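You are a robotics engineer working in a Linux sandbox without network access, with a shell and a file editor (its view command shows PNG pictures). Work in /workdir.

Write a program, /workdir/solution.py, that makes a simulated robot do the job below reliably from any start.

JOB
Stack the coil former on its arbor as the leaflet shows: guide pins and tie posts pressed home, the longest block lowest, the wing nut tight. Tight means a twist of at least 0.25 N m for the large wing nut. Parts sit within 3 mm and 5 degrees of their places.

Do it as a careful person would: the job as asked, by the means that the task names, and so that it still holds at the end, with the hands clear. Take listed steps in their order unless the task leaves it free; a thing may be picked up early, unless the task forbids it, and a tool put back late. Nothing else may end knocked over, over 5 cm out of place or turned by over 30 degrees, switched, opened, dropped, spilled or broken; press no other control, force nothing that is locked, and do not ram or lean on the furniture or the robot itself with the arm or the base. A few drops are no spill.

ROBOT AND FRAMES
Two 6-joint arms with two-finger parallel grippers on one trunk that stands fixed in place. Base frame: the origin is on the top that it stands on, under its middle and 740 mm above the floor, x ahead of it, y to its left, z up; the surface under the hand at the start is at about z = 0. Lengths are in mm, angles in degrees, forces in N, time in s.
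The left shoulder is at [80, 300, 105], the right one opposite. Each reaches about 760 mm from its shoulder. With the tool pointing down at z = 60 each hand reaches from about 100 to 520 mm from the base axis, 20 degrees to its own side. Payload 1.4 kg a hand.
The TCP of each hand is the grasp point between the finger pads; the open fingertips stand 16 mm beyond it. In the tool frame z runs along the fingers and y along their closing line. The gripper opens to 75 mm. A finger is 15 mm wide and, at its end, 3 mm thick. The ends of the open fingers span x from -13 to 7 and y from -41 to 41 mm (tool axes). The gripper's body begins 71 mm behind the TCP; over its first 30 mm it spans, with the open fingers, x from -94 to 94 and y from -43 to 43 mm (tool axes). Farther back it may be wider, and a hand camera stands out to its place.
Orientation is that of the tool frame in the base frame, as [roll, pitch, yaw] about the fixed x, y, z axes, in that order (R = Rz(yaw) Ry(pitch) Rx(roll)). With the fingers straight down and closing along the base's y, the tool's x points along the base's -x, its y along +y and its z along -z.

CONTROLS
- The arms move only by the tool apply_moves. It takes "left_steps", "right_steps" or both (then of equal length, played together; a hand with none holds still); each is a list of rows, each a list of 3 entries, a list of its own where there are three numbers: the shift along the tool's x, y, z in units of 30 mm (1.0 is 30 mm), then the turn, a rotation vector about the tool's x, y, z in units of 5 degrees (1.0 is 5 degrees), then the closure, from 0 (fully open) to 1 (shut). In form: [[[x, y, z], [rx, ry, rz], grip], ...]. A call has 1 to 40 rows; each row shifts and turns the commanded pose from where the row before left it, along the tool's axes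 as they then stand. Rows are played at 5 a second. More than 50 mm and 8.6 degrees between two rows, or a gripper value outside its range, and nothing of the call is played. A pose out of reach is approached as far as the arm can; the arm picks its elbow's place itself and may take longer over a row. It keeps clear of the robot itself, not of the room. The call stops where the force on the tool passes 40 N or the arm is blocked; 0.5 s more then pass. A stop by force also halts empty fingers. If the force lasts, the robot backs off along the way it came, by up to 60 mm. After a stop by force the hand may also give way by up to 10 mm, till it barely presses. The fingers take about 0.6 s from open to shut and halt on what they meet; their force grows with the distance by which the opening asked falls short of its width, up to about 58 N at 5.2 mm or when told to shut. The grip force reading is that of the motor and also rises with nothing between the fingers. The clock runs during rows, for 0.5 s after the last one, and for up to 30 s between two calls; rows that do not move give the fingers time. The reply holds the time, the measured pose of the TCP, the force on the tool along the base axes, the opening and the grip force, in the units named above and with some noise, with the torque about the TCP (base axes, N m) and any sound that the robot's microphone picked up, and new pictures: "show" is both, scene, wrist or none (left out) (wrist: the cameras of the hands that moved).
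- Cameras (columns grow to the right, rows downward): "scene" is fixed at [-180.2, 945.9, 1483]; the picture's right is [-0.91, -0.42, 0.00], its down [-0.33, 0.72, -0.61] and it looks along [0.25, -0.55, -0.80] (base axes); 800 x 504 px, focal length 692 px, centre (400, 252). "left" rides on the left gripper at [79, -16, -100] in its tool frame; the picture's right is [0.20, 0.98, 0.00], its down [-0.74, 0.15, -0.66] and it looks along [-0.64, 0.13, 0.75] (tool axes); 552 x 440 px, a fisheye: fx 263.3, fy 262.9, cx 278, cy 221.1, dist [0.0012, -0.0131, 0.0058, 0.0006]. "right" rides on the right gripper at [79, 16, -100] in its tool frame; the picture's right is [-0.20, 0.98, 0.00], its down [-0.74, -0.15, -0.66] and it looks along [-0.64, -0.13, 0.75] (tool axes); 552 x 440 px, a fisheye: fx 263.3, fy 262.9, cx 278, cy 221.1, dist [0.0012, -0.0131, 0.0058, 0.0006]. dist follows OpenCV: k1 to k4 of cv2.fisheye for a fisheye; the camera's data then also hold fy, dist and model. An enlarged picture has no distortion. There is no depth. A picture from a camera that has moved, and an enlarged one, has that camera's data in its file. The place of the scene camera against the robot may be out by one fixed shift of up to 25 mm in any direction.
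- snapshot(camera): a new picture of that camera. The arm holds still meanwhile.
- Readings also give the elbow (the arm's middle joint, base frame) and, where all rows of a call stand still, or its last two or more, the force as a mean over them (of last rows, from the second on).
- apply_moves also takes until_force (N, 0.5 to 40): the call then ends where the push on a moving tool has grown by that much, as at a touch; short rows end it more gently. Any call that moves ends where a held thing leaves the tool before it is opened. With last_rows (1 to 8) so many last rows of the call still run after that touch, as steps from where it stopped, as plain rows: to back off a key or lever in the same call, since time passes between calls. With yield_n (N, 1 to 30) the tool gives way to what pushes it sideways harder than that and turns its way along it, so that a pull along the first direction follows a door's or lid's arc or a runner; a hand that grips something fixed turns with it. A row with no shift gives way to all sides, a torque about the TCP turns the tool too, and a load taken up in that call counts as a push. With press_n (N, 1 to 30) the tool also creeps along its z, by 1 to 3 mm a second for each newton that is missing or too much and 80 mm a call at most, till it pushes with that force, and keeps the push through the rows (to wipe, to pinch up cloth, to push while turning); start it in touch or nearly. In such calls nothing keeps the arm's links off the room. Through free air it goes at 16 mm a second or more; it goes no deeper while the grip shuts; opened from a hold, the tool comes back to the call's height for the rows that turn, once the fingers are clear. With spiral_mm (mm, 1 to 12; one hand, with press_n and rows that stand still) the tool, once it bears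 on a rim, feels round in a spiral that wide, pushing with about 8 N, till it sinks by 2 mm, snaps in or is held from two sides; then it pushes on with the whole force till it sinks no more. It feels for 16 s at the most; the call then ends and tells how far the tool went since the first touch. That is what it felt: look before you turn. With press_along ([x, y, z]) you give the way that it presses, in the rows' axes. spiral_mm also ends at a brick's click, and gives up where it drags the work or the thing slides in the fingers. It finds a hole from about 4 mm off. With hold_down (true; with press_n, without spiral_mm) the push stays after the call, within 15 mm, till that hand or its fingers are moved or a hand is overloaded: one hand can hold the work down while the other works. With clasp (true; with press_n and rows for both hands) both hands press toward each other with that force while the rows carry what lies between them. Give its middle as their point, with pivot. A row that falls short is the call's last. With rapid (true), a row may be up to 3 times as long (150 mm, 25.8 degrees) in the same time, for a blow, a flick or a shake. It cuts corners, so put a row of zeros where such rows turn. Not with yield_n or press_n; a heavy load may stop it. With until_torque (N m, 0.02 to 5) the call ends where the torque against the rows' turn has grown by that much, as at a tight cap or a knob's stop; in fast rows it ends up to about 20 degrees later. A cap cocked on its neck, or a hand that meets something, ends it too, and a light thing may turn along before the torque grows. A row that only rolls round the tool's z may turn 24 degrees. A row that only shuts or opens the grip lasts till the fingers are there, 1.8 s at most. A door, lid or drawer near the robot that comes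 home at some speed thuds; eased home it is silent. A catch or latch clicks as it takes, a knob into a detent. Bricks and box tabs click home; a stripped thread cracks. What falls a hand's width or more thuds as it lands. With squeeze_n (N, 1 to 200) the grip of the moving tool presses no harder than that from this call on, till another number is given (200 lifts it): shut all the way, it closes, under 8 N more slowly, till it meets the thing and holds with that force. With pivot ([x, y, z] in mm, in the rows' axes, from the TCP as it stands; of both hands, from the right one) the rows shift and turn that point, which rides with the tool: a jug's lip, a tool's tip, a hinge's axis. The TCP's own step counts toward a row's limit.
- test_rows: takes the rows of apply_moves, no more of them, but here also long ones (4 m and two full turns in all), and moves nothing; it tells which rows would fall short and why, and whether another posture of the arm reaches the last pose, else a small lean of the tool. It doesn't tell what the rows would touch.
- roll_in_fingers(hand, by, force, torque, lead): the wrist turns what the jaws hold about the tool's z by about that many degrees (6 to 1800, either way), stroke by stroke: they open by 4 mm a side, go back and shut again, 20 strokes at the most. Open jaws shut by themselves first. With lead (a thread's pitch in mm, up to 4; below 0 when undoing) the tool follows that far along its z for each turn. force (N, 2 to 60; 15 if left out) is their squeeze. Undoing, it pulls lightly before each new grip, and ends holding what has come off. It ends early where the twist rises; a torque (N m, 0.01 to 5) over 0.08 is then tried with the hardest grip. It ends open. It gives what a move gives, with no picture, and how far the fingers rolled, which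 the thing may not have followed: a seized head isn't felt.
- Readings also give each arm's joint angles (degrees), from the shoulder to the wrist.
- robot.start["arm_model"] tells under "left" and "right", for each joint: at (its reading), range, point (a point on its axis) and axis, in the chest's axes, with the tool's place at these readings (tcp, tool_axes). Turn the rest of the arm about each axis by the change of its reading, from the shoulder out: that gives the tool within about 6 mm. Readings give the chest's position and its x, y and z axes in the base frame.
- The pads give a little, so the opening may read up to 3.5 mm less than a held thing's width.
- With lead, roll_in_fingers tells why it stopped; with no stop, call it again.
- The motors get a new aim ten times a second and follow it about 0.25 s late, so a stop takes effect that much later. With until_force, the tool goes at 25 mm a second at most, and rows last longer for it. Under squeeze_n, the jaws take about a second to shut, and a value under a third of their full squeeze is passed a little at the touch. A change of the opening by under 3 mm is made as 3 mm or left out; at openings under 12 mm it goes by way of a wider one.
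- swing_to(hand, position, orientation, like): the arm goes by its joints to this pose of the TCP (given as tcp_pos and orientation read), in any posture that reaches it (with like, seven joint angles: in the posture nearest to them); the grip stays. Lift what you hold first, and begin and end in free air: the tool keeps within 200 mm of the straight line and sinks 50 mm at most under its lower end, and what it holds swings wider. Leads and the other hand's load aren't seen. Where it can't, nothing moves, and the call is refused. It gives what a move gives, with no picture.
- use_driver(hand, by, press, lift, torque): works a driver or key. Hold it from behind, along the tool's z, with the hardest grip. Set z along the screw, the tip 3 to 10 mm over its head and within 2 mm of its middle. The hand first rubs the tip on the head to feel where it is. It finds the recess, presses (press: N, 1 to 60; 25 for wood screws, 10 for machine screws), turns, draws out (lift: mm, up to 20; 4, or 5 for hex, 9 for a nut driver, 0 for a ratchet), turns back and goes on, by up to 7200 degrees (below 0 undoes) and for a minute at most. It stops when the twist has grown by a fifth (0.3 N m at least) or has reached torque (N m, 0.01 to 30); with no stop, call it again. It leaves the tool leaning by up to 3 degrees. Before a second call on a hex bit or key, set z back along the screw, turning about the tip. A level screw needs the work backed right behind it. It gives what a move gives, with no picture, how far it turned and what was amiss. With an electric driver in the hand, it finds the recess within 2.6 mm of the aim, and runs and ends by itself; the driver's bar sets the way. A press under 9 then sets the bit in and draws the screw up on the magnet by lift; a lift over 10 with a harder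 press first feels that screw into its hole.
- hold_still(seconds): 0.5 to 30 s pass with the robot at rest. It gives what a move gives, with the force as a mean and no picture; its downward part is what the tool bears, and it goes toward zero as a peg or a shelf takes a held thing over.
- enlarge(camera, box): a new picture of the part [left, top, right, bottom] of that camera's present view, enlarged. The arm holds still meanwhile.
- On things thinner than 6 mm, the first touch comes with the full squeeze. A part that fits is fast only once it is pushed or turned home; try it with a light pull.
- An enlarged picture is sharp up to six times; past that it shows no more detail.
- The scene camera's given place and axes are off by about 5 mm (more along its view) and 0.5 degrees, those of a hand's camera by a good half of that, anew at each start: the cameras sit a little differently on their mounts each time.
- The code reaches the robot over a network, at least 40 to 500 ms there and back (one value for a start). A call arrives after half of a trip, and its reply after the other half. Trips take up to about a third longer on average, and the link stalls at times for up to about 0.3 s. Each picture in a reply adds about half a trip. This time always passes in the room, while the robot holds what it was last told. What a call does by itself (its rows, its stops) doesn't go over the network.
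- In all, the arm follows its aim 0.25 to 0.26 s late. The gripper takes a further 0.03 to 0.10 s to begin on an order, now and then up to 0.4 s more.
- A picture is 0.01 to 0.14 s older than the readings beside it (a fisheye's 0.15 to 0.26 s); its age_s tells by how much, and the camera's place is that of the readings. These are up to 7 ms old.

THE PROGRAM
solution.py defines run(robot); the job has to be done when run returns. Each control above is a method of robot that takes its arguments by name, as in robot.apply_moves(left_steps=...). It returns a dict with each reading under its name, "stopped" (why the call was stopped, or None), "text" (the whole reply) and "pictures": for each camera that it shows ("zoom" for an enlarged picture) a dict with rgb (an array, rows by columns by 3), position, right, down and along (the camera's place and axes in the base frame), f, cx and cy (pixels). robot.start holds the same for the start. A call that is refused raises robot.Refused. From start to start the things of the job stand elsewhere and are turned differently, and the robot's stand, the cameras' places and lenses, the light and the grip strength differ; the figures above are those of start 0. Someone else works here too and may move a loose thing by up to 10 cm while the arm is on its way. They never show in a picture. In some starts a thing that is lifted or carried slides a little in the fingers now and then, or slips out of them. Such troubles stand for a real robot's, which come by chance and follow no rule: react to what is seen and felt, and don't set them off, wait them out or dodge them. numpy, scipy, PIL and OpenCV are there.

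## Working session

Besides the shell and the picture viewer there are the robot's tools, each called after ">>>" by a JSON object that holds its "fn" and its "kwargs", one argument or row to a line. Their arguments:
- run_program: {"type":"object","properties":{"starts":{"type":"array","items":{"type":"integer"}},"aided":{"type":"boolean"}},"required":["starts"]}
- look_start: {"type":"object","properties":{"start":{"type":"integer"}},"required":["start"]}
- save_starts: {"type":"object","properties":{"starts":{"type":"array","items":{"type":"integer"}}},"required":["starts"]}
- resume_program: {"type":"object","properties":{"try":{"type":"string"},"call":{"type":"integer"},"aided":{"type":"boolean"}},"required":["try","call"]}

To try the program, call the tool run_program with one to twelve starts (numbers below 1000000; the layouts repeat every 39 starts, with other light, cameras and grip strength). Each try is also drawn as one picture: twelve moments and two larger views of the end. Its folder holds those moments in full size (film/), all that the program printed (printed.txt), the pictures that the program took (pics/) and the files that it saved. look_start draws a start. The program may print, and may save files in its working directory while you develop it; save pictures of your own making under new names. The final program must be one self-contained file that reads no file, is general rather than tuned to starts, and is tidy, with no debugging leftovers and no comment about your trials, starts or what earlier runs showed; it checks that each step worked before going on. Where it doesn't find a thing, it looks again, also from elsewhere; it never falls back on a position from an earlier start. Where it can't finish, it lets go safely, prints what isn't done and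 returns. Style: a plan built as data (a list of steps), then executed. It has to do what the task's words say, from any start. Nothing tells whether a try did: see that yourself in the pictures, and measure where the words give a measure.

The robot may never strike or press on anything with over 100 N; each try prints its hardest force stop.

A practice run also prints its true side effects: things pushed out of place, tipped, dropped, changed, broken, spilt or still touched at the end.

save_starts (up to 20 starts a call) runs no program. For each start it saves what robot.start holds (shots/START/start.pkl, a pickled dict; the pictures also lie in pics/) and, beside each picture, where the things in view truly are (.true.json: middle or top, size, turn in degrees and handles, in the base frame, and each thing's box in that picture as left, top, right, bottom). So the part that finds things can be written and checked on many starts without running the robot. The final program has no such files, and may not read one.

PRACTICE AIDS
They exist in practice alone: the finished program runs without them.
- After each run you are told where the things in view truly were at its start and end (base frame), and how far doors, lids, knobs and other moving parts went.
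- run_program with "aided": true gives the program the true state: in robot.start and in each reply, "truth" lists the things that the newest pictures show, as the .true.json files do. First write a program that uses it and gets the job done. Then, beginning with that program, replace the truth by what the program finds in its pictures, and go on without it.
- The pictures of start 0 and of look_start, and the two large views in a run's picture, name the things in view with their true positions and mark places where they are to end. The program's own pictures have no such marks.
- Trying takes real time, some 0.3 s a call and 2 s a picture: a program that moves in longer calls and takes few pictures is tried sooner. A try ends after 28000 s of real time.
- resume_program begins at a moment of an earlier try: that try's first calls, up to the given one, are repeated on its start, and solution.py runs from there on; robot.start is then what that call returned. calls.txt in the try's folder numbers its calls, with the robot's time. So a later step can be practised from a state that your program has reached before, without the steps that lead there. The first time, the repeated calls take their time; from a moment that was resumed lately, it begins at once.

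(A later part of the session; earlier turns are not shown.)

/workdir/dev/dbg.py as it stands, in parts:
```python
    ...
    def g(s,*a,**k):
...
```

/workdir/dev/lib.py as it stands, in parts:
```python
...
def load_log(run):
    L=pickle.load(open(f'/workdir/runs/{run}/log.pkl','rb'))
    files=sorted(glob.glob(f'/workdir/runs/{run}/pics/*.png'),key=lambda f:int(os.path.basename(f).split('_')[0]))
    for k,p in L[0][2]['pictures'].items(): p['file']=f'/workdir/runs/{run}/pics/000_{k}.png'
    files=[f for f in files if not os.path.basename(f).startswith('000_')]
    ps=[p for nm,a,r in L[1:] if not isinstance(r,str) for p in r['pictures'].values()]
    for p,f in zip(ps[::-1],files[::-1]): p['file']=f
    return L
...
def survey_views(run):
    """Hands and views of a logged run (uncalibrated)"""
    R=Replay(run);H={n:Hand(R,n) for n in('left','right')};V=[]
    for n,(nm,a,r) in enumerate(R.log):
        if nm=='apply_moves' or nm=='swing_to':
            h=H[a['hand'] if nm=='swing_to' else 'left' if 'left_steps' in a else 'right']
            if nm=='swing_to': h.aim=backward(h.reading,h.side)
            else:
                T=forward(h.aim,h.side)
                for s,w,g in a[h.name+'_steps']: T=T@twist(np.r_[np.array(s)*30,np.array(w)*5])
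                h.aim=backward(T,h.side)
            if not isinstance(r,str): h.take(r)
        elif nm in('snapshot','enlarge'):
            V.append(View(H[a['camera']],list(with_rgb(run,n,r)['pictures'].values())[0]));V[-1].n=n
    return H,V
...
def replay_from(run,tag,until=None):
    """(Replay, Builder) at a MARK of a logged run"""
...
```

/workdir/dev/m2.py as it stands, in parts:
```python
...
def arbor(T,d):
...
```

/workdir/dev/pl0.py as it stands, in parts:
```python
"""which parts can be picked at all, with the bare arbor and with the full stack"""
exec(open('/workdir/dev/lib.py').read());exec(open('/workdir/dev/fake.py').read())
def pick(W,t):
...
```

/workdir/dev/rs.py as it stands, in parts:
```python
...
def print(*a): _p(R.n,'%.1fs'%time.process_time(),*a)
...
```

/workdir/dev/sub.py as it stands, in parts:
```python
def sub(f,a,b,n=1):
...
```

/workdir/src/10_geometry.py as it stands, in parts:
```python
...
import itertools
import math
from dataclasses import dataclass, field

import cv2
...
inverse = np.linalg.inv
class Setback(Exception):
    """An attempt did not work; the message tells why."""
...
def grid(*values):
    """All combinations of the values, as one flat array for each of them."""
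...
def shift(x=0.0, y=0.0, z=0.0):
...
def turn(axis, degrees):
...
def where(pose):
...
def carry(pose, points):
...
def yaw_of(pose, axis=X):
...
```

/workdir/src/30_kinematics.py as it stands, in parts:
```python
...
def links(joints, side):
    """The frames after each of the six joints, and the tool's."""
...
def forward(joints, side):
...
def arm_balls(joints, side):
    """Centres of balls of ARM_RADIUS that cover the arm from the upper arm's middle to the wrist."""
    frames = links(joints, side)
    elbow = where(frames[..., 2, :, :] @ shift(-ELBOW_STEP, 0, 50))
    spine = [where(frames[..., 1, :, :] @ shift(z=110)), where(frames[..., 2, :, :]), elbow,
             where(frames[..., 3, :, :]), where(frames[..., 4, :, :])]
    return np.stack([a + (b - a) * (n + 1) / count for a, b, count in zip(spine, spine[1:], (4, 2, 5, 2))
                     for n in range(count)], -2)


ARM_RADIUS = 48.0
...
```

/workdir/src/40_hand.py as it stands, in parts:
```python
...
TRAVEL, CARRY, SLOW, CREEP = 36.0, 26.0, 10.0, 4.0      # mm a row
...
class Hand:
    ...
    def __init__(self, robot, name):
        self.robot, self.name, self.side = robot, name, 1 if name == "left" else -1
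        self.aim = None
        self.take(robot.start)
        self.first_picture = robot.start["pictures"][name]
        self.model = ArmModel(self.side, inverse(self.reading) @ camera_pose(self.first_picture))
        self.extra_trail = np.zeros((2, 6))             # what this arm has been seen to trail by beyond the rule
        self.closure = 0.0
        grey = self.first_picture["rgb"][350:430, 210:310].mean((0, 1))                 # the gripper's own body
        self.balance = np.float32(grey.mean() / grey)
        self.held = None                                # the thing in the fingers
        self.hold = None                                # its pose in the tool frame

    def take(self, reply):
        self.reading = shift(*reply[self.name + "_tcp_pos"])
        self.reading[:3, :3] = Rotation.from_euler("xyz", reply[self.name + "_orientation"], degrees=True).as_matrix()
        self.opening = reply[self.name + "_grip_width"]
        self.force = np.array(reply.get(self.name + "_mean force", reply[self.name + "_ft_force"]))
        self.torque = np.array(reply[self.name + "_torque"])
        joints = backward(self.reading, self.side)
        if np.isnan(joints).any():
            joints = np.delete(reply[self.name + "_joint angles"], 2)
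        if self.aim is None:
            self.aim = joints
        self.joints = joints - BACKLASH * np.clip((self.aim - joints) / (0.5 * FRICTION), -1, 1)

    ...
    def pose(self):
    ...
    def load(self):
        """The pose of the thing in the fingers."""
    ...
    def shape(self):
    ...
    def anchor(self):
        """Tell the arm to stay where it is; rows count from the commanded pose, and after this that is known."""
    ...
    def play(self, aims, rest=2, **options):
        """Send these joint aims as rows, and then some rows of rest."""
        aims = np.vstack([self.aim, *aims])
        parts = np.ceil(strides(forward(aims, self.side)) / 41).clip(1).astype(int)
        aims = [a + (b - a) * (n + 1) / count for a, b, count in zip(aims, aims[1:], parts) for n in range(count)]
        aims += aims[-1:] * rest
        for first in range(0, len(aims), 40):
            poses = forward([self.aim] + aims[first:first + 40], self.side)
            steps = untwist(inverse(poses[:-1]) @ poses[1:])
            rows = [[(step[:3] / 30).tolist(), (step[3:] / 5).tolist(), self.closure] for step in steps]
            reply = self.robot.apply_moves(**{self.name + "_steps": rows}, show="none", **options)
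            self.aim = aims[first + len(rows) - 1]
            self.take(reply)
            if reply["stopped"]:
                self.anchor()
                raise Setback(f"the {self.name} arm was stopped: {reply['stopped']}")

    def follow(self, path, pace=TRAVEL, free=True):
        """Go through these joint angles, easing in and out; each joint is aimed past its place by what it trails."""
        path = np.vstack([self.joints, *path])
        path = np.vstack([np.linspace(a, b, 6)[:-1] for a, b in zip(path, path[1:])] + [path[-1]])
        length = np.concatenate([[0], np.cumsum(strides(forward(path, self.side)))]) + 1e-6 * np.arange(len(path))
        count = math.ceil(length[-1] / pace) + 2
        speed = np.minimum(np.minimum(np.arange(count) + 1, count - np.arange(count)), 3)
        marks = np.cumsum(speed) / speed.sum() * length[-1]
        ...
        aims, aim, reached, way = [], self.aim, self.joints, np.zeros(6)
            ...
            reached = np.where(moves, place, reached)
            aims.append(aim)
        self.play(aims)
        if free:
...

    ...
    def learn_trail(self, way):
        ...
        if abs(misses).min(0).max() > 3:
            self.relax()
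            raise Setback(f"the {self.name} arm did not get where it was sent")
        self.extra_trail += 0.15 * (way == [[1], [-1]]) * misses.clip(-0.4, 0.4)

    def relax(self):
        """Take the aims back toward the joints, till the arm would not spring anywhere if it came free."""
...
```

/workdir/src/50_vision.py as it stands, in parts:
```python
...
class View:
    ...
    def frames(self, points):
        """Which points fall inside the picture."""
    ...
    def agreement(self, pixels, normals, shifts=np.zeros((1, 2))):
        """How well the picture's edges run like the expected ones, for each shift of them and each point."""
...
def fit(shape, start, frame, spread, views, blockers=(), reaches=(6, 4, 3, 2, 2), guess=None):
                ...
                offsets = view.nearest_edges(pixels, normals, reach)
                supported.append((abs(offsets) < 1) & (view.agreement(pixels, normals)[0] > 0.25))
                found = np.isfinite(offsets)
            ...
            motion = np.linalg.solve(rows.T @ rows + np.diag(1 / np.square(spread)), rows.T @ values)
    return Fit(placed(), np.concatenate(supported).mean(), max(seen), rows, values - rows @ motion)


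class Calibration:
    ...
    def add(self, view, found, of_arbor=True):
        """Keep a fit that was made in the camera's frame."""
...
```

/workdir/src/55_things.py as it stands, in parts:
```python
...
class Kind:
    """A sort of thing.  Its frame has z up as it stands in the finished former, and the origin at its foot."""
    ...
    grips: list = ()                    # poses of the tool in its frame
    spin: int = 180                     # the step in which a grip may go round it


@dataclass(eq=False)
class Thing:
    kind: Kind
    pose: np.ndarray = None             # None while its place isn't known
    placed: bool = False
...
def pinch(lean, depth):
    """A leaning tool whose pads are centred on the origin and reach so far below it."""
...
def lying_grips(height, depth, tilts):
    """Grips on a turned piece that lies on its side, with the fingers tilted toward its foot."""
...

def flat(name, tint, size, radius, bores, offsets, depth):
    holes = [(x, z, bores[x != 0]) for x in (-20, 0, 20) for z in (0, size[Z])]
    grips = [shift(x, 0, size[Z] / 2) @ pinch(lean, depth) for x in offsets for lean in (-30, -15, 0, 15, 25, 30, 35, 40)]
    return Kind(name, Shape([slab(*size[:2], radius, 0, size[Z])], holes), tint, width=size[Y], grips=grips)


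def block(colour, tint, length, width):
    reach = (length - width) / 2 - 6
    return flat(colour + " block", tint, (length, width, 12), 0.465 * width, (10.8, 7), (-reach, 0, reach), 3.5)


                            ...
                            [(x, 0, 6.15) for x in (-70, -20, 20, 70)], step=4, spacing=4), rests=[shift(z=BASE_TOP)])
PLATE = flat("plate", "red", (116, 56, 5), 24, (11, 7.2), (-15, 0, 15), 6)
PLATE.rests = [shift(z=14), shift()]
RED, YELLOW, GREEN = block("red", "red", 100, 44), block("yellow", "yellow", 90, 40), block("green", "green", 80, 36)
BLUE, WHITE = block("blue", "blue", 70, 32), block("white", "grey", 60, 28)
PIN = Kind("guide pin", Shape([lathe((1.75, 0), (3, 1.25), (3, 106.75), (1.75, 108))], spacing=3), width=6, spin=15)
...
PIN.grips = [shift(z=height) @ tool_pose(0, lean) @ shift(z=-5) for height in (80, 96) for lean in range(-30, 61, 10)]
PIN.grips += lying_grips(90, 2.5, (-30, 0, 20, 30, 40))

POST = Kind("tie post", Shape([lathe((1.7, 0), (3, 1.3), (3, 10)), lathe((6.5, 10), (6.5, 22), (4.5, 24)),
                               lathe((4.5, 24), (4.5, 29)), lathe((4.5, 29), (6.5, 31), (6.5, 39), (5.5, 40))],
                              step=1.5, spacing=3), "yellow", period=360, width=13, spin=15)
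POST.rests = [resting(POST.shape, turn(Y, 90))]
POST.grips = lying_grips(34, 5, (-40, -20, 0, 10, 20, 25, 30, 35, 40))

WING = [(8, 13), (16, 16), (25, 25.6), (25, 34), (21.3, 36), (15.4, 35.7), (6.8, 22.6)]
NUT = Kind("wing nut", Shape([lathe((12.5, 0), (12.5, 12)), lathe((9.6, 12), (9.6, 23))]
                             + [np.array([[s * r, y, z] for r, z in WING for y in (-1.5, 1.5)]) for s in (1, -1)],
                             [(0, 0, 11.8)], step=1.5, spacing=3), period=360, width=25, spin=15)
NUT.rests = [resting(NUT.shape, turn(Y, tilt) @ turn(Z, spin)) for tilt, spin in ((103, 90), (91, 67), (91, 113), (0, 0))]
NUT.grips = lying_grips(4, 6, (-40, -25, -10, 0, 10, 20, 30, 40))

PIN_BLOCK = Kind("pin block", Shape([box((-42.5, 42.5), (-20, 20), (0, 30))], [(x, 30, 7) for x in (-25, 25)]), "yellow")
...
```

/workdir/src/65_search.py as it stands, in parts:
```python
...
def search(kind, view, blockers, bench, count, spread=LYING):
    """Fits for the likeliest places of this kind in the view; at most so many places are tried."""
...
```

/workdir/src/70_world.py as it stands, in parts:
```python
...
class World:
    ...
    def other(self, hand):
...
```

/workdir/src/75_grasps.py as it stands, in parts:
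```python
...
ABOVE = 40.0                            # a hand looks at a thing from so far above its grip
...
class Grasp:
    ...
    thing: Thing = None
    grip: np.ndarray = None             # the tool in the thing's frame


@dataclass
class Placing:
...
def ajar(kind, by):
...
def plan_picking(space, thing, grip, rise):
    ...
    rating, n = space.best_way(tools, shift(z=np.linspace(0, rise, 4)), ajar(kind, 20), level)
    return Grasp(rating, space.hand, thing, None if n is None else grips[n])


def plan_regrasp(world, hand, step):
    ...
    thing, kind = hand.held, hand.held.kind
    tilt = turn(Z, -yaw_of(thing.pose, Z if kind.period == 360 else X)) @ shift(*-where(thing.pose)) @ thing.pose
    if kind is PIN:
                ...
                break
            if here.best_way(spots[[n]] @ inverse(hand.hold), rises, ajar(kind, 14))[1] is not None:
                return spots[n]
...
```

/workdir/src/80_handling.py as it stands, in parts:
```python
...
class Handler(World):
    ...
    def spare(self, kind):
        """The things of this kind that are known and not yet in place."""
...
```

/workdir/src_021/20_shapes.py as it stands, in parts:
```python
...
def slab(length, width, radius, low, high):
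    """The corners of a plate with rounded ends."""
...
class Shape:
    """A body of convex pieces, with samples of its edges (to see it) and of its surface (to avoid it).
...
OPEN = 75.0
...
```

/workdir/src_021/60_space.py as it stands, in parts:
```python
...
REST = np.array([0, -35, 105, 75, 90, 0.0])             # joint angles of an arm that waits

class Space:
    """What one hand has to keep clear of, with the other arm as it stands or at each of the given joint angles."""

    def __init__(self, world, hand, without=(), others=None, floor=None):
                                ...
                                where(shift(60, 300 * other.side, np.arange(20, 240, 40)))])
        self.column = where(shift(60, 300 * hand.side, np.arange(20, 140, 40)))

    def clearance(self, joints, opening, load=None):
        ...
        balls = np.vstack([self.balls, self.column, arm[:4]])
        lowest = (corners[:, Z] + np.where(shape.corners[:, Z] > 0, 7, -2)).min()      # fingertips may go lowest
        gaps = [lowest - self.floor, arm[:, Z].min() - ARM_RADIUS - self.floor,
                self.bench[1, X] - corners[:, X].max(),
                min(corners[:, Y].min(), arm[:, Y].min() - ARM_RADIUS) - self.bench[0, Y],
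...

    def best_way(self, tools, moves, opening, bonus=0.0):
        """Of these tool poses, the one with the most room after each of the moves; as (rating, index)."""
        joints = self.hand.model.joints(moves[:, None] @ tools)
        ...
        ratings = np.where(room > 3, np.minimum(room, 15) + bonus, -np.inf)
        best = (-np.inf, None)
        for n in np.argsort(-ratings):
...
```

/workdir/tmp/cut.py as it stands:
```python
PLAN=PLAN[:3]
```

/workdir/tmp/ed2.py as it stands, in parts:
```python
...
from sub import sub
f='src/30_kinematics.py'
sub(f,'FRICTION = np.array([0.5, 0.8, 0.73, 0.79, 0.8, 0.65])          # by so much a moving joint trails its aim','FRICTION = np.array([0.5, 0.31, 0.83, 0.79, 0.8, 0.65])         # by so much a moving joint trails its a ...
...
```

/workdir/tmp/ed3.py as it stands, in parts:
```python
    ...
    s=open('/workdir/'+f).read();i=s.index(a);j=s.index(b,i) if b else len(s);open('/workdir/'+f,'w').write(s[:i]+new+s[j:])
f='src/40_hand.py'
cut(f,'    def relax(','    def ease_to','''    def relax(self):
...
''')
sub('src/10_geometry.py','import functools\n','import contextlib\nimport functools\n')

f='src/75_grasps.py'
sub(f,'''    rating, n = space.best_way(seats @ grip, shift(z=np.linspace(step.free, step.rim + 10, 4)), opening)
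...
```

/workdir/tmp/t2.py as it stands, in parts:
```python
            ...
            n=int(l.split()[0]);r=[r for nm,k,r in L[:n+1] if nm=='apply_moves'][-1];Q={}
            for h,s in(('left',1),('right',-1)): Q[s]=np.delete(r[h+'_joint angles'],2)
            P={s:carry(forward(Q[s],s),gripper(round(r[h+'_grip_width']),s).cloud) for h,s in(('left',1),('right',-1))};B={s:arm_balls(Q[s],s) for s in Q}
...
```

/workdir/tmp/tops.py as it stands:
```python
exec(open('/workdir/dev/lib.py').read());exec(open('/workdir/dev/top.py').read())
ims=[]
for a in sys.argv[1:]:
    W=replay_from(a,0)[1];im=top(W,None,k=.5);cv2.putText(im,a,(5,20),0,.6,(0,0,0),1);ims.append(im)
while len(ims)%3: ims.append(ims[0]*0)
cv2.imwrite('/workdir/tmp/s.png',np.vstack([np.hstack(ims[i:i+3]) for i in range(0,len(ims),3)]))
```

View /workdir/tmp/s.png

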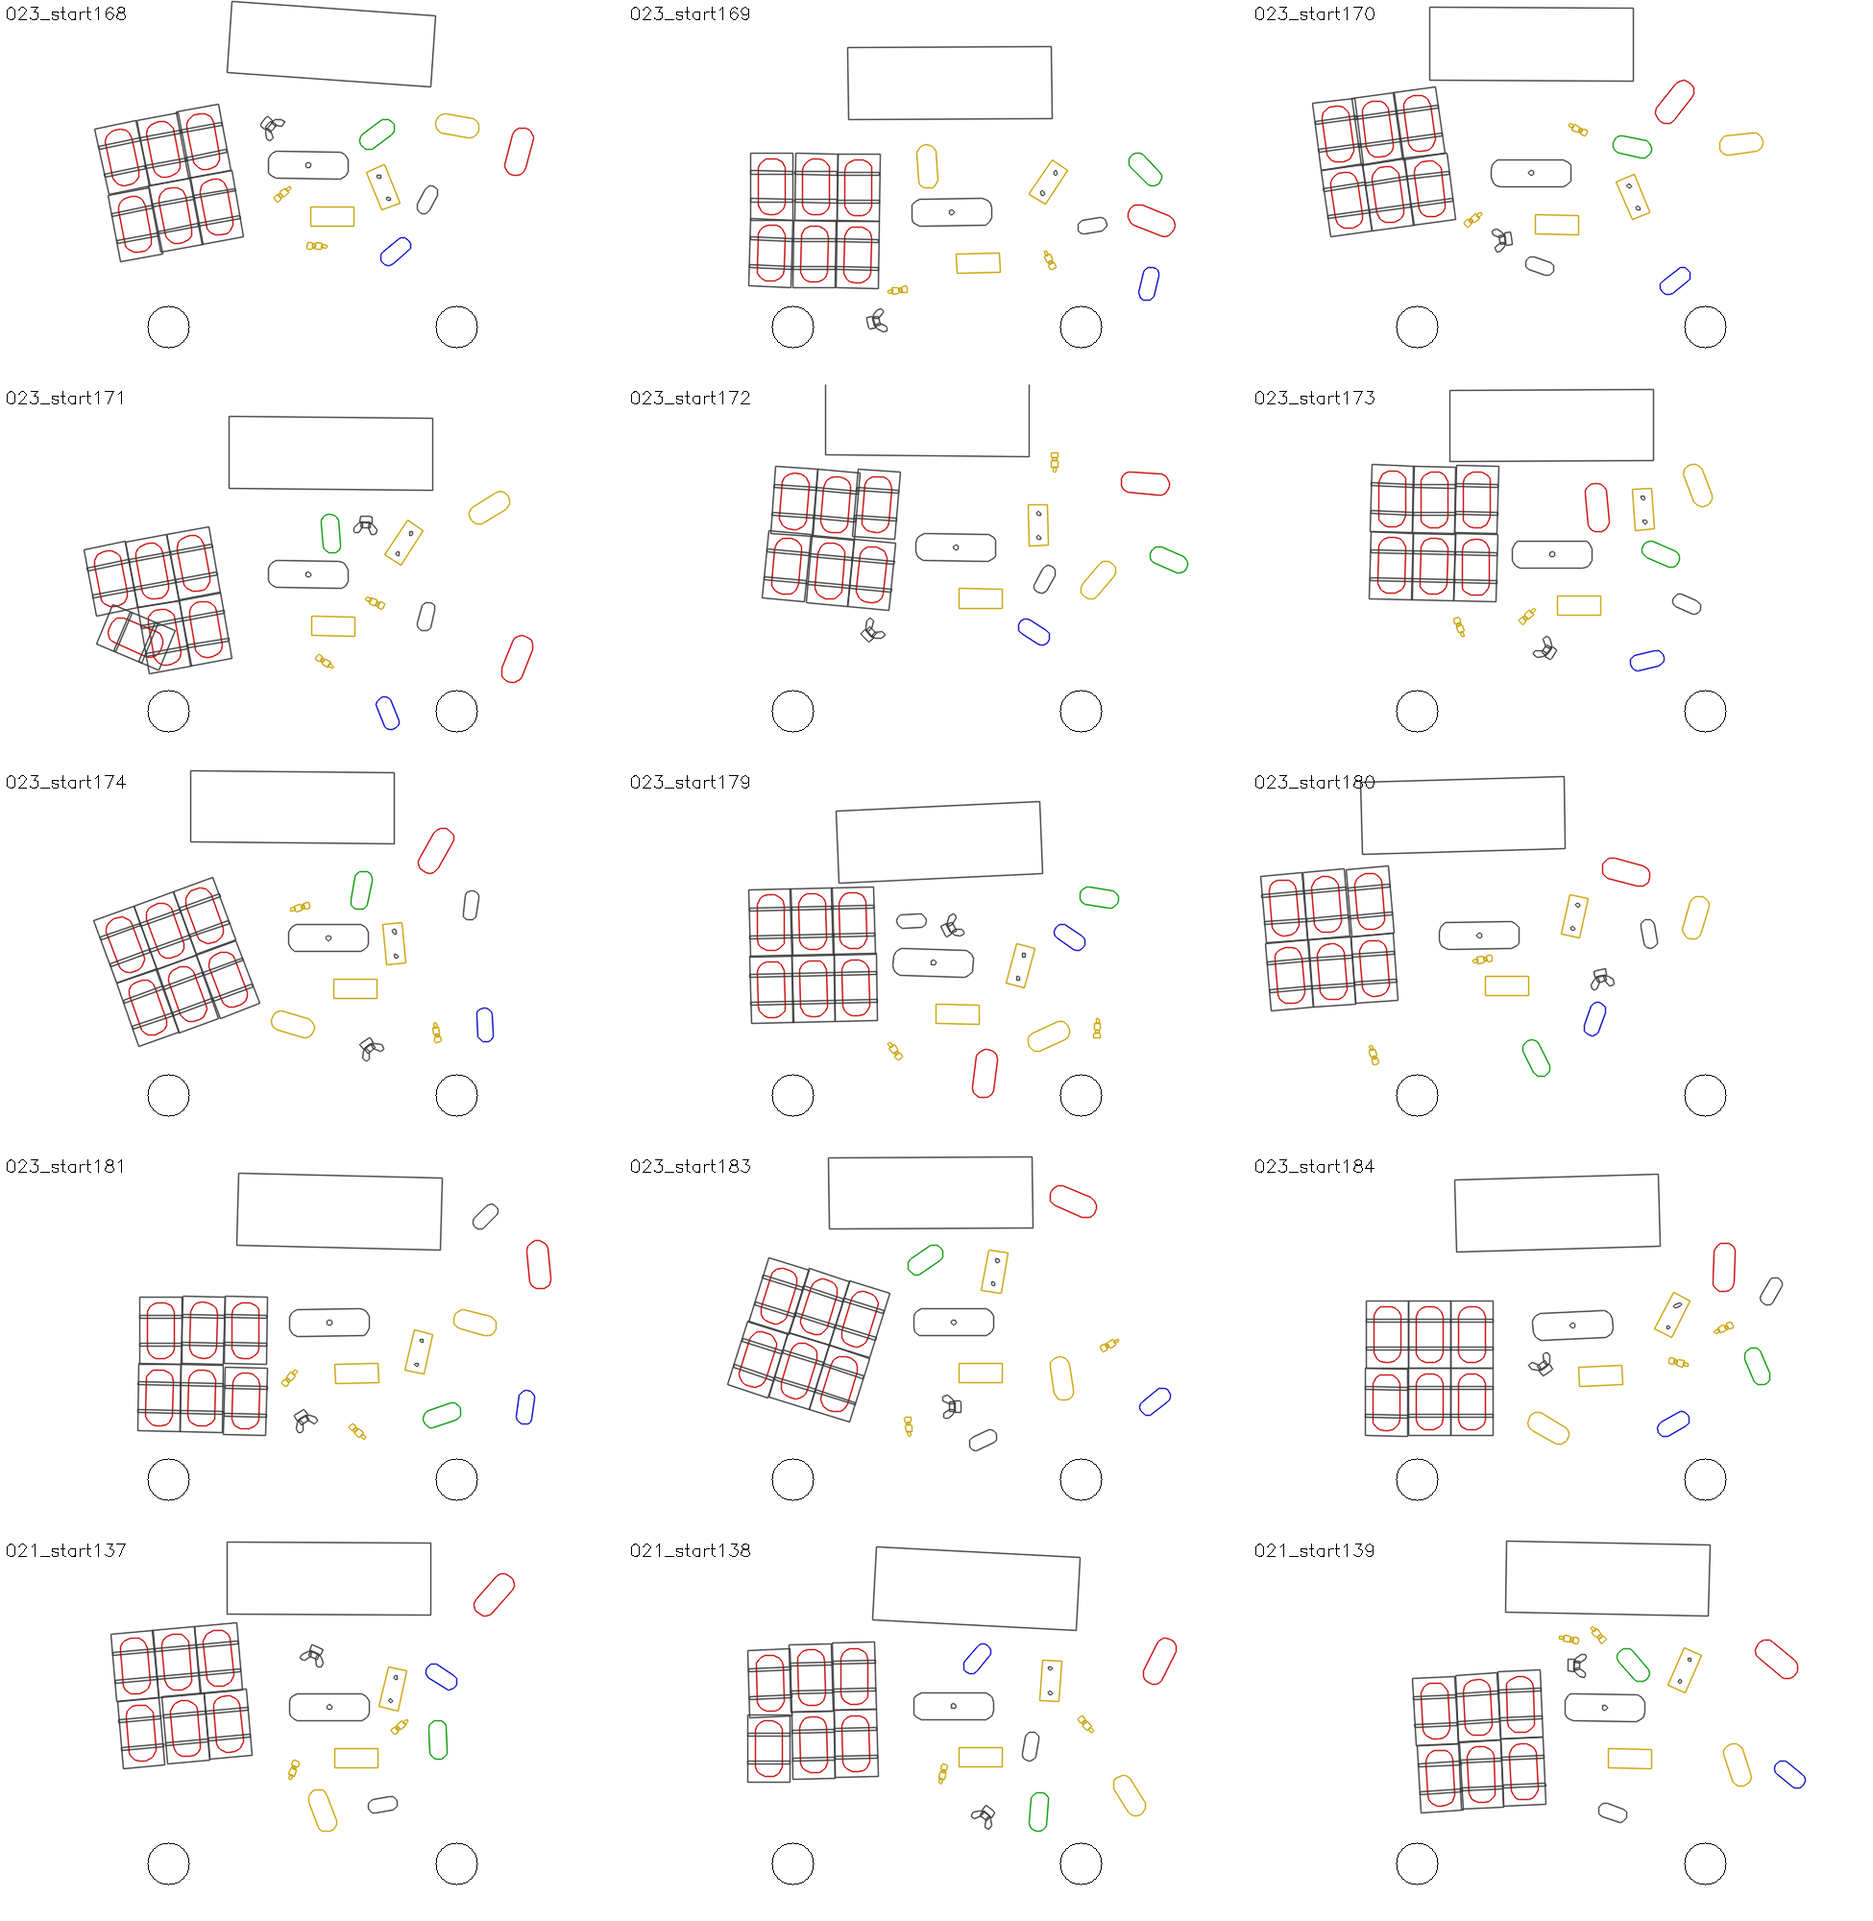

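```bash
cd /workdir && cat > tmp/sc.py <<'EOF'
exec(open('/workdir/dev/lib.py').read())
import collections
texts=collections.Counter();rows=[]
def spine(q,side):
    F=links(q,side);return where(F[5]@shift(z=np.linspace(-165,-20,8))),where(F[6]@shift(z=np.linspace(-165,0,8))),arm_balls(q,side)
for run in sorted(os.path.basename(d) for d in glob.glob('/workdir/runs/02[0123]_*')):
    L=pickle.load(open(f'/workdir/runs/{run}/log.pkl','rb'));last=None
    for n,(nm,a,r) in enumerate(L):
        if isinstance(r,str) or nm!='apply_moves': continue
        t=r['text'];head=re.sub(r'[-\d.]+','#',t.split('\nt:')[0].split('t: ')[0])[:150];texts[head]+=1
        q={s:np.delete(r[nm_+'_joint angles'],2) for s,nm_ in((1,'left'),(-1,'right'))}
        A,B=spine(q[1],1),spine(q[-1],-1)
        d=(cdist(A[0],B[0]).min(),cdist(A[1],B[1]).min(),min(cdist(A[1],B[2]).min(),cdist(B[1],A[2]).min()),cdist(A[2],B[2]).min())
        rows.append((run,n,d,head))
for k,v in texts.most_common(12): print(v,repr(k))
for i,nm in enumerate(('axis-axis','tcpaxis-tcpaxis','tcpaxis-arm','arm-arm')):
    print(nm);seen=set()
    for run,n,d,h in sorted(rows,key=lambda r:r[2][i]):
        if run in seen: continue
        seen.add(run);print('  ',run,n,np.round(d),h[:60].replace('\n',' '))
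        if len(seen)>4: break
EOF
OMP_NUM_THREADS=1 python3 tmp/sc.py
```

```text
4361 ''
axis-axis
   023_start173 444 [ 39.  62. 156. 210.] 
   022_start166 99 [ 57.  88. 222. 244.] 
   023_start183 144 [ 58.  69. 209. 251.] 
   022_start163 97 [ 60. 106. 153. 178.] 
   023_start174 157 [ 61.  78. 205. 210.] 
tcpaxis-tcpaxis
   023_start168 220 [127.  57. 193. 201.] 
   023_start173 138 [126.  58. 191. 204.] 
   023_start183 144 [ 58.  69. 209. 251.] 
   023_start174 157 [ 61.  78. 205. 210.] 
   022_start159 112 [ 72.  86. 213. 232.] 
tcpaxis-arm
   021_start136 150 [124. 123. 117. 213.] 
   021_start137 89 [126. 125. 123. 219.] 
   020_start138 160 [123. 130. 125. 230.] 
   021_start138 105 [128. 135. 133. 232.] 
   022_start157 160 [149. 176. 140. 248.] 
arm-arm
   021_start139 175 [132. 148. 196. 173.] 
   023_start173 471 [237. 241. 169. 174.] 
   022_start163 97 [ 60. 106. 153. 178.] 
   023_start183 112 [ 62. 112. 164. 179.] 
   023_start180 19 [137. 170. 179. 180.] 
```

```bash
cd /workdir && cat > tmp/sc2.py <<'EOF'
exec(open('/workdir/dev/lib.py').read())
import collections
texts=collections.defaultdict(list)
for run in sorted(os.path.basename(d) for d in glob.glob('/workdir/runs/02[0123]_*')):
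    L=pickle.load(open(f'/workdir/runs/{run}/log.pkl','rb'))
    for n,(nm,a,r) in enumerate(L):
        if isinstance(r,str) or nm!='apply_moves': continue
        for l in r['text'].split('\n'):
            if not re.match(r'(t|left_|right_|chest)[\w ]*:',l): texts[re.sub(r'\d[-\d.]*','#',l)[:260]].append((run[-3:],n))
for k,v in sorted(texts.items(),key=lambda kv:-len(kv[1]))[:14]: print(len(v),repr(k),v[:8])
print(list(r.keys()))
EOF
OMP_NUM_THREADS=1 python3 tmp/sc2.py
```

```text
2184 "left joints allow a turn about the tool's z of: [#, -#]" [('136', 4), ('136', 6), ('136', 8), ('136', 10), ('136', 12), ('136', 14), ('136', 16), ('136', 18)]
2139 "right joints allow a turn about the tool's z of: [#, -#]" [('136', 3), ('136', 19), ('137', 3), ('137', 19), ('137', 21), ('137', 23), ('137', 25), ('137', 27)]
151 'stops so far: #, the hardest at # N' [('139', 205), ('139', 207), ('139', 208), ('139', 209), ('139', 211), ('139', 212), ('139', 214), ('139', 216)]
53 'heard: snap' [('137', 101), ('138', 107), ('136', 141), ('137', 80), ('137', 111), ('138', 96), ('139', 83), ('139', 169)]
24 "left joints allow a turn about the tool's z of: [#, #]" [('137', 8), ('160', 14), ('162', 16), ('166', 173), ('166', 178), ('166', 179), ('166', 185), ('166', 186)]
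14 "right joints allow a turn about the tool's z of: [#, #]" [('139', 23), ('139', 23), ('156', 33), ('158', 23), ('159', 21), ('159', 23), ('161', 33), ('162', 33)]
6 'left hand out of reach, approached as far as the arm can: row # (row #: the arm would meet the other arm; short by # mm and # degrees)' [('168', 127), ('168', 128), ('173', 104), ('173', 105), ('173', 440), ('173', 441)]
3 'left hand out of reach, approached as far as the arm can: row # (row #: joint # at its end (# is at the shoulder); short by # mm and # degrees)' [('173', 442), ('173', 443), ('173', 450)]
2 "left hand out of reach, approached as far as the arm can: row # (row #: the arm would meet the robot's body; short by # mm and # degrees)" [('168', 247), ('173', 471)]
2 'heard: pop' [('174', 102), ('180', 87)]
1 'stopped in row # (left hand): the force on the tool passed its limit at # N (the readings are from after the stop); the commanded pose is now the measured one' [('139', 205)]
1 'right hand out of reach, approached as far as the arm can: row # (row #: the arm would meet the other arm; short by # mm and # degrees)' [('168', 129)]
['stopped', 'text', 't', 'left_tcp_pos', 'left_orientation', 'left_ft_force', 'left_mean force', 'left_torque', 'left_grip_width', 'left_grasp_force', 'left_joint angles', 'left_elbow', 'right_tcp_pos', 'right_orientation', 'right_ft_force', 'right_mean force', 'right_torque', 'right_grip_width', 'right_grasp_force', 'right_joint angles', 'right_elbow', "right joints allow a turn about the tool's z of", 'chest position', 'chest axes', 'pictures']
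```

```bash
cd /workdir && cat > tmp/sc3.py <<'EOF'
exec(open('/workdir/dev/lib.py').read())
for run in sorted(os.path.basename(d) for d in glob.glob('/workdir/runs/02[123]_*')):
    L=pickle.load(open(f'/workdir/runs/{run}/log.pkl','rb'));s=run[-3:]+': '
    marks={int(l.split()[0]):l.split()[-1] for l in open(f'/workdir/runs/{run}/notes.txt') if 'MARK' in l}
    for n,(nm,a,r) in enumerate(L):
        if n in marks and int(marks[n])<4: s+=f'|M{marks[n]}@{n} '
        if isinstance(r,str): continue
        m=re.search('heard: (.*)',r.get('text',''))
        if m:
            h='left' if 'left_steps' in a else 'right'
            s+=f"{m[1]}@{n}(F{r[h+'_ft_force'][2]:.0f}) ";keys=[k for k in r if 'hear' in k or 'sound' in k]
    print(s)
print(keys)
EOF
OMP_NUM_THREADS=1 python3 tmp/sc3.py; grep -B2 -A12 "^\(9[0-9]\|10[0-9]\) " runs/023_start174/notes.txt | cut -c1-170 | head -30
```

```text
136: |M0@105 snap@141(F13) |M1@147 
137: |M0@56 snap@80(F13) |M1@86 snap@111(F14) |M2@117 |M3@161 
138: |M0@73 snap@96(F13) |M1@102 
139: |M0@60 snap@83(F13) |M1@89 snap@169(F14) |M2@175 
156: |M0@54 snap@89(F12) |M1@95 snap@130(F12) |M2@136 
157: |M0@61 snap@85(F12) |M1@91 snap@115(F14) |M2@121 
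158: |M0@55 snap@105(F15) |M1@111 snap@165(F14) |M2@171 
159: |M0@67 snap@90(F10) |M1@96 snap@120(F11) |M2@126 
160: |M0@55 snap@82(F14) |M1@88 snap@112(F12) |M2@118 
161: |M0@64 snap@89(F13) |M1@95 snap@141(F14) |M2@147 
162: |M0@59 snap@87(F12) |M1@93 snap@122(F13) |M2@128 
163: |M0@62 
164: |M0@56 snap@83(F14) |M1@89 snap@120(F14) |M2@126 
165: |M0@52 snap@79(F14) |M1@85 snap@120(F12) |M2@126 
166: |M0@78 snap@112(F14) |M1@118 snap@157(F16) |M2@163 
167: |M0@58 snap@97(F13) |M1@103 snap@131(F12) |M2@137 
168: |M0@60 snap@107(F11) |M1@115 
169: |M0@78 snap@105(F12) |M1@113 snap@149(F15) |M2@157 
170: |M0@75 snap@113(F13) |M1@121 snap@146(F14) |M2@154 
171: |M0@76 snap@114(F12) |M1@122 snap@169(F17) |M2@176 
172: |M0@232 snap@278(F14) |M1@286 snap@314(F15) |M2@322 
173: |M0@54 snap@83(F14) |M1@91 snap@138(F6) |M2@147 
174: |M0@68 snap@96(F12) pop@102(F-1) snap@130(F13) |M1@138 snap@177(F12) |M2@185 
179: |M0@64 snap@120(F13) |M1@128 snap@246(F14) |M2@254 
180: |M0@54 snap@81(F14) pop@87(F-1) snap@101(F13) |M1@109 snap@133(F12) |M2@141 
181: |M0@60 snap@88(F11) |M1@96 snap@158(F12) |M2@166 
183: |M0@61 
184: |M0@79 snap@119(F12) |M1@127 snap@174(F13) |M2@182 
['heard']
86 199s   load 0.91 [-0.   0.3  0.3 -0.1  0.  -0.1] w 4.8 at [ 0.7  1.1  5.6  0.1 -0.3  0.3] F 0.84
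89 202s   load 0.88 [-1.3 -0.5  1.8  0.6 -3.7 -0.3] w 4.8 at [ 7.1  5.2 -1.8  2.1 -3.3 -0.1] F 2.63
92 205s   load 0.85 [ 0.8 -0.2 -0.9 -0.3  3.5  0.6] w 4.8 at [-0.4 -0.2 -4.8 -0.9  1.6 -0.2] F -0.39
100 219s   load 0.86 [-2.  -0.7  1.8  0.3  0.   0.1] w 4.8 at [ 3.2  2.4 -9.8 -0.3 -0.4 -0.3] F 1.73
100 219s Setback: the guide pin has missed its hole.
103 223s   load 0.94 [ 0.6  0.9  0.1 -0.5  0.7 -0.1] w 4.8
103 223s placing 12 low -10.0
109 236s   load 0.81 [ 0.9  0.9 -2.2 -0.2  0.  -0.2] w 4.8 at [-0.6 -0.4 27.4 -0.  -0.4  0.4] F -1.43
113 241s   load 0.76 [-0.  -0.7 -0.1  0.3 -0.1  0.2] w 4.8 at [ 1.2 -0.9  3.9  0.1 -0.5 -0.4] F 0.62
116 243s   load 0.82 [ 0.5  0.3 -0.2  0.1 -0.3  0.1] w 4.8 at [ 0.9  0.5 -1.2  0.4 -0.6 -0.2] F 5.22
119 246s   load 0.61 [-0.3  0.4  0.1 -0.2 -0.3 -0.3] w 4.8 at [-0.3 -0.  -3.1  0.3 -0.3  0.1] F 1.58
124 252s   load 0.82 [-0.2 -0.8  0.1  0.2  0.7  0.2] w 4.8 at [ 0.3 -2.1  4.8 -0.5  0.3 -0.4] F 0.48
127 255s   load 0.8 [ 0.4 -0.5 -0.4  0.2  0.   0.2] w 4.8 at [ 0.4  0.2 -3.2 -0.   0.1 -0.3] F 4.12
134 266s   load 0.74 [-0.2  1.2  2.1 -0.3  1.1 -0.1] w 4.8 at [ -0.7  -0.5 -11.3  -0.7   0.9  -0.2] F 2.01
137 269s   seated 0.82 [ -0.2  -0.2 -10.2  -0.1   0.1   2.1]
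138 272s MARK 1
138 272s choose guide pin right 8 lean 60 [-13.  -3.  94.] at [ 400. -172.   57.]
142 284s   again 0.79 [ 1.5 -0.2  5.6 -0.8  0.8  0. ]
147 292s   load 0.92 [ 1.6  0.2  1.8 -0.3  0.8  0.3] w 4.8
147 292s placing 7 low -10.0
```

```bash
cd /workdir && rm -rf src_023 && cp -r src src_023 && cat dev/sub.py && python3 - <<'EOF'
import pickle
L=pickle.load(open('/workdir/runs/023_start174/log.pkl','rb'))
for n in (96,102): print(L[n][0],repr(L[n][2]['heard']))
print(L[97][2].get('heard'), list(L[99][2].keys())[:6], L[99][0])
L=pickle.load(open('/workdir/runs/023_start168/log.pkl','rb'))
print([l for l in L[127][2]['text'].split('\n') if 'reach' in l], L[127][2]['stopped'], [k for k in L[127][2] if 'reach' in k])
EOF
```

```text
def sub(f,a,b,n=1):
    f='/workdir/'+f;s=open(f).read();assert a in s,(f,a);open(f,'w').write(s.replace(a,b) if n==0 else s.replace(a,b,n))
apply_moves 'snap'
apply_moves 'pop'
None ['stopped', 'text', '3.42 times; it has an f, cx and cy of its own', 'pictures'] enlarge
['left hand out of reach, approached as far as the arm can: row 12 (row 12: the arm would meet the other arm; short by 18.0 mm and 7.0 degrees)'] None ['left hand out of reach, approached as far as the arm can']
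```

```bash
cd /workdir && cat > tmp/ed1.py <<'EOF'
import sys;sys.path.insert(0,'/workdir/dev')
from sub import sub
H='src/40_hand.py'
sub(H,'''        self.aim = None
        self.take(robot.start)''','''        self.aim = None
        self.snapped = False                            # whether its load has been heard to snap home
        self.take(robot.start)''')
sub(H,'''        self.torque = np.array(reply[self.name + "_torque"])
''','''        self.torque = np.array(reply[self.name + "_torque"])
        for sound in re.findall("snap|pop", reply.get("heard") or ""):
            self.snapped = sound == "snap"
''')
sub('src/10_geometry.py','import math\n','import math\nimport re\n')
sub(H,'''            if reply["stopped"]:
                self.anchor()
                raise Setback(f"the {self.name} arm was stopped: {reply['stopped']}")
''','''            if reply["stopped"] or "out of reach" in reply["text"]:
                self.anchor()
                raise Setback(f"the {self.name} arm was stopped: {reply['stopped'] or 'out of reach'}")
''')
sub(H,'''    def follow(self, path, pace=TRAVEL, free=True):
        """Go through these joint angles, easing in and out; each joint is aimed past its place by what it trails."""''',
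'''    def follow(self, path, pace=TRAVEL, free=True, strain=0.0):
        """Go through these joint angles, easing in and out.

        Each joint is aimed past its place by what it trails, and by the strain where the tool is to push meanwhile.
        """''')
sub(H,'            aims.append(aim)\n','            aims.append(aim + strain)\n')
sub(H,'''            self.relax()
            raise Setback(f"the {self.name} arm did not get''','''            self.anchor()
            raise Setback(f"the {self.name} arm did not get''')
V='src/50_vision.py'
sub(V,'supported.append((abs(offsets) < 1) & (view.agreement(pixels, normals)[0] > 0.25))','supported.append(np.mean((abs(offsets) < 1) & (view.agreement(pixels, normals)[0] > 0.25)))')
sub(V,'np.concatenate(supported).mean()','np.mean(np.sqrt(supported)) ** 2')
S='src/60_space.py'
sub(S,'''

class Space:''','''

def spine(joints, side):
    """Points along the tool's axis as the robot itself reckons them; it keeps the two hands' 65 mm apart."""
    return where(forward(joints, side)[..., None, :, :] @ shift(z=np.linspace(-165, 0, 8))).reshape(-1, 3)


class Space:''')
sub(S,'''        self.column = where''','''        self.spine = spine(others, other.side)
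        self.column = where''')
sub(S,'''        lowest = (corners[:, Z] + np.where(shape.corners[:, Z] > 0, 7, -2)).min()      # fingertips may go lowest
        gaps = [lowest - self.floor, arm[:, Z].min() - ARM_RADIUS - self.floor,
''','''        heights = corners[:, Z] - self.floor
        gaps = [np.where(shape.corners[:, Z] > 0, 8 + 3 * heights, heights - 2).min(),     # fingertips may graze
                arm[:, Z].min() - ARM_RADIUS - self.floor, cdist(spine(joints, hand.side), self.spine).min() - 65,
''')
sub('src/30_kinematics.py','''    spine = [where(frames[..., 1''','''    bones = [where(frames[..., 1''')
sub('src/30_kinematics.py','zip(spine, spine[1:], (4','zip(bones, bones[1:], (4')

T='src/55_things.py'
sub(T,'''    spin: int = 180                     # the step in which a grip may go round it
''','''    spin: int = 180                     # the step in which a grip may go round it
    chords: list = ()                   # where else it can be lifted: (point, turn from crosswise, width)

    @property
    def long_axis(self):
        return X if self.spin == 180 else Z
''')
sub(T,'''    grips = [shift(x, 0, size[Z] / 2) @ pinch(lean, depth) for x in offsets for lean in (-30, -15, 0, 15, 25, 30, 35, 40)]
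    return Kind(name, Shape([slab(*size[:2], radius, 0, size[Z])], holes), tint, width=size[Y], grips=grips)
''','''    grips = [shift(x, 0, size[Z] / 2) @ pinch(lean, depth) for x in offsets for depth in depths
             for lean in (-30, -15, 0, 15, 25, 30, 35, 40)]
    chords = [((x * (size[X] / 2 - radius), 0, size[Z] / 2), 0, size[Y]) for x in (-1, 0, 1)]
    return Kind(name, Shape([slab(*size[:2], radius, 0, size[Z])], holes), tint, width=size[Y], grips=grips, chords=chords)
''')
sub(T,'bores, offsets, depth):','bores, offsets, depths):')
sub(T,'(-reach, 0, reach), 3.5)','(-reach, 0, reach), [3.5])')
sub(T,'(-15, 0, 15), 6)','(-15, 0, 15), [6, 3])')
sub(T,'''PIN.grips += lying_grips(90, 2.5, (-30, 0, 20, 30, 40))
''','''PIN.grips += lying_grips(90, 2.5, (-30, 0, 20, 30, 40))
PIN.chords = [((0, 0, z), 0, 6) for z in (15, 54, 93)]
''')
sub(T,'''POST.grips = lying_grips(34, 5, (-40, -20, 0, 10, 20, 25, 30, 35, 40))
''','''POST.grips = lying_grips(34, 5, (-40, -20, 0, 10, 20, 25, 30, 35, 40))
POST.chords = [((0, 0, 16), 0, 13), ((0, 0, 34), 0, 13), ((0, 0, 20), 90, 40)]
''')
sub(T,'''NUT.grips = lying_grips(4, 6, (-40, -25, -10, 0, 10, 20, 30, 40))
''','''NUT.grips = lying_grips(4, 6, (-40, -25, -10, 0, 10, 20, 30, 40)) + [shift(z=8) @ pinch(lean, 6) for lean in (20, 35)]
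NUT.chords = [((0, 0, 5), 0, 25)]
''')

G='src/75_grasps.py'
sub(G,'''    grip: np.ndarray = None             # the tool in the thing's frame
''','''    grip: np.ndarray = None             # the tool in the thing's frame
    width: float = None                 # between the pads
    opening: float = None               # on the way there
''')
sub(G,'''    return Grasp(rating, space.hand, thing, None if n is None else grips[n])
''','''    return Grasp(rating) if n is None else Grasp(rating, space.hand, thing, grips[n], kind.width, ajar(kind, 18))


def plan_moving(world, thing):
    """How a lying thing is best lifted just to be moved; for that the fingers may be askew, or come in at a slant."""
    half, skew, roll, lean = grid((0, 180), range(-30, 31, 15), range(-20, 21, 10), range(-45, 61, 15))
    whim = np.random.default_rng(world.setbacks).uniform(0, 3 * world.setbacks, len(half))
    bonus = whim - (abs(skew) + abs(roll)) / 2 - abs(lean) / 10
    best = Grasp(-np.inf)
    for hand in world.hands:
        space = Space(world, hand, (), REST, 0)
        for point, quarter, width in thing.kind.chords:
            centre = carry(thing.pose, point)
            pinches = {each: (pinch(each, min(6, centre[Z] - 1)), pinch(each, 2.5)) for each in set(lean)}
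            tools = (shift(*centre) @ turn(Z, yaw_of(thing.pose, thing.kind.long_axis) + quarter + half + skew)
                     @ turn(X, roll) @ [pinches[each][int(rolled != 0)] for each, rolled in zip(lean, roll)])
            for opening in np.minimum(width + np.array([18, 26, 10]), OPEN):
                rating, n = space.best_way(tools, shift(z=np.linspace(0, ABOVE, 4)), opening, bonus, best.rating)
                if n is not None:
                    best = Grasp(rating, hand, thing, inverse(thing.pose) @ tools[n], width, opening)
    return best
''')
sub(G,'yaw_of(thing.pose, Z if kind.period == 360 else X)','yaw_of(thing.pose, kind.long_axis)')
sub(G,'rises, ajar(kind, 14))[1] is not None','rises, min(hand.opening + 16, OPEN))[1] is not None')
sub(S,'''opening, bonus=0.0):
        """Of these tool poses, the one with the most room after each of the moves; as (rating, index)."""''',
'''opening, bonus=0.0, to_beat=-np.inf):
        """Of these tool poses, the one with the most room after each of the moves; as (rating, index or None)."""''')
sub(S,'best = (-np.inf, None)','best = (to_beat, None)')
EOF
python3 tmp/ed1.py && cat > dev/pl0.py <<'EOF'
"""which parts can be lifted at all, with the bare arbor (pins in) and with the full stack"""
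exec(open('/workdir/dev/lib.py').read());exec(open('/workdir/dev/fake.py').read())
def d(g):
    if g.hand is None: return '---'
    T=g.thing.pose@g.grip;ax=g.thing.pose[:3,g.thing.kind.long_axis]
    return f'{g.hand.name[0]}{g.rating:.0f}(w{g.width:.0f}+{g.opening-g.width:.0f} tilt{np.degrees(np.arccos(-T[2,2])):.0f} roll{np.degrees(np.arcsin(abs(T[2,1]))):.0f} skew{np.degrees(np.arcsin(abs(T[:3,1]@ax))):.0f})'
for a in sys.argv[1:]:
    W=replay_from(a,0)[1];s=a+':';t0=time.process_time()
    for h in W.hands: h.joints=REST.astype(float)
    T=[t for t in W.things if t.pose is not None and t.kind in(RED,YELLOW,GREEN,BLUE,WHITE,NUT,POST)]
    for st in PLAN[:2]: t=W.spare(st.kind)[0];t.pose=W.arbor.pose@shift(st.x,0,st.home);t.placed=True
    bare=[plan_moving(W,t) for t in T]
    for st in PLAN[2:13:2]: t=W.spare(st.kind)[0];t.pose=W.arbor.pose@shift(st.x,0,st.home);t.placed=True
    full=[plan_moving(W,t) for t in T]
    for t,b,f in zip(T,bare,full):
        if min(b.rating,f.rating)<5: s+=f' {t.kind.name} {(t.middle-where(W.arbor.pose))[:2].round()} {d(b)}/{d(f)};'
    print(s,f'{time.process_time()-t0:.0f}s',flush=True)
EOF
export OMP_NUM_THREADS=1; python3 dev/pl0.py 022_start15{6,7,8,9} 022_start16{0,1,2,3,4,5,6,7} 021_start13{6,7} > tmp/pl_a.txt 2>&1 & python3 dev/pl0.py 023_start{168,169,170,171,172,173,174,179,180,181,183,184} 021_start13{8,9} > tmp/pl_b.txt 2>&1; wait; cat tmp/pl_a.txt tmp/pl_b.txt
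```

```text
022_start156: blue block [119. -32.] r6(w32+26 tilt15 roll0 skew15)/r-15(w32+26 tilt15 roll0 skew30); tie post [60. 62.] l3(w13+18 tilt31 roll10 skew0)/l3(w13+18 tilt31 roll10 skew0); 20s
022_start157: wing nut [117.  22.] r-12(w25+26 tilt18 roll10 skew17)/l-18(w25+26 tilt36 roll20 skew22); 15s
022_start158: wing nut [ 74. -63.] r-4(w25+26 tilt45 roll0 skew0)/l-12(w25+18 tilt36 roll20 skew0); 18s
022_start159: yellow block [103. -58.] r9(w40+18 tilt0 roll0 skew0)/r-8(w40+26 tilt0 roll0 skew15); 14s
022_start160: 8s
022_start161: 5s
022_start162: tie post [74. 19.] l-5(w13+18 tilt18 roll10 skew15)/r-17(w40+10 tilt15 roll0 skew60); 25s
022_start163: 4s
022_start164: 6s
022_start165: green block [71. 23.] r3(w36+10 tilt30 roll0 skew0)/r3(w36+10 tilt30 roll0 skew0); tie post [-60. -51.] r2(w40+10 tilt30 roll0 skew89)/r-2(w13+10 tilt31 roll10 skew0); 34s
022_start166: wing nut [ 94. -53.] l12(w25+26 tilt30 roll0 skew0)/l4(w25+18 tilt30 roll0 skew0); tie post [-68. -71.] r3(w13+10 tilt30 roll0 skew0)/r-5(w13+18 tilt46 roll10 skew0); 29s
022_start167: 10s
021_start136: 8s
021_start137: wing nut [108.  32.] r8(w25+26 tilt18 roll10 skew0)/l-12(w25+26 tilt36 roll20 skew14); 8s
023_start168: wing nut [81. 77.] l5(w25+26 tilt10 roll10 skew2)/l-7(w25+26 tilt36 roll20 skew4); tie post [-59.  52.] l12(w13+18 tilt30 roll0 skew0)/r1(w13+18 tilt18 roll10 skew0); 25s
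023_start169: yellow block [95. 50.] r11(w40+18 tilt15 roll0 skew0)/l-16(w40+26 tilt15 roll0 skew30); wing nut [-227.  156.] r4(w25+26 tilt25 roll20 skew1)/r4(w25+26 tilt25 roll20 skew1); 21s
023_start170: 9s
023_start171: green block [ 85. -48.] r13(w36+18 tilt15 roll0 skew0)/l-6(w36+18 tilt30 roll0 skew15); 21s
023_start172: 4s
023_start173: 9s
023_start174: green block [ 99. -68.] l8(w36+18 tilt30 roll0 skew0)/r-12(w36+26 tilt15 roll0 skew30); tie post [64. 60.] l5(w13+10 tilt15 roll0 skew0)/r2(w13+18 tilt30 roll0 skew0); 22s
023_start179: wing nut [ 73. -38.] l-10(w25+10 tilt18 roll10 skew0)/r-14(w25+10 tilt31 roll10 skew15); 13s
023_start180: tie post [-50.  -6.] ---/---; 32s
023_start181: 3s
023_start183: red block [ 251. -249.] r-13(w44+18 tilt45 roll0 skew15)/r-13(w44+18 tilt45 roll0 skew15); 4s
023_start184: 3s
021_start138: blue block [ 99. -50.] r8(w32+18 tilt15 roll0 skew0)/r-19(w32+18 tilt0 roll0 skew15); 20s
021_start139: tie post [152.  15.] r10(w13+18 tilt15 roll0 skew0)/r5(w13+18 tilt15 roll0 skew0); 9s
```

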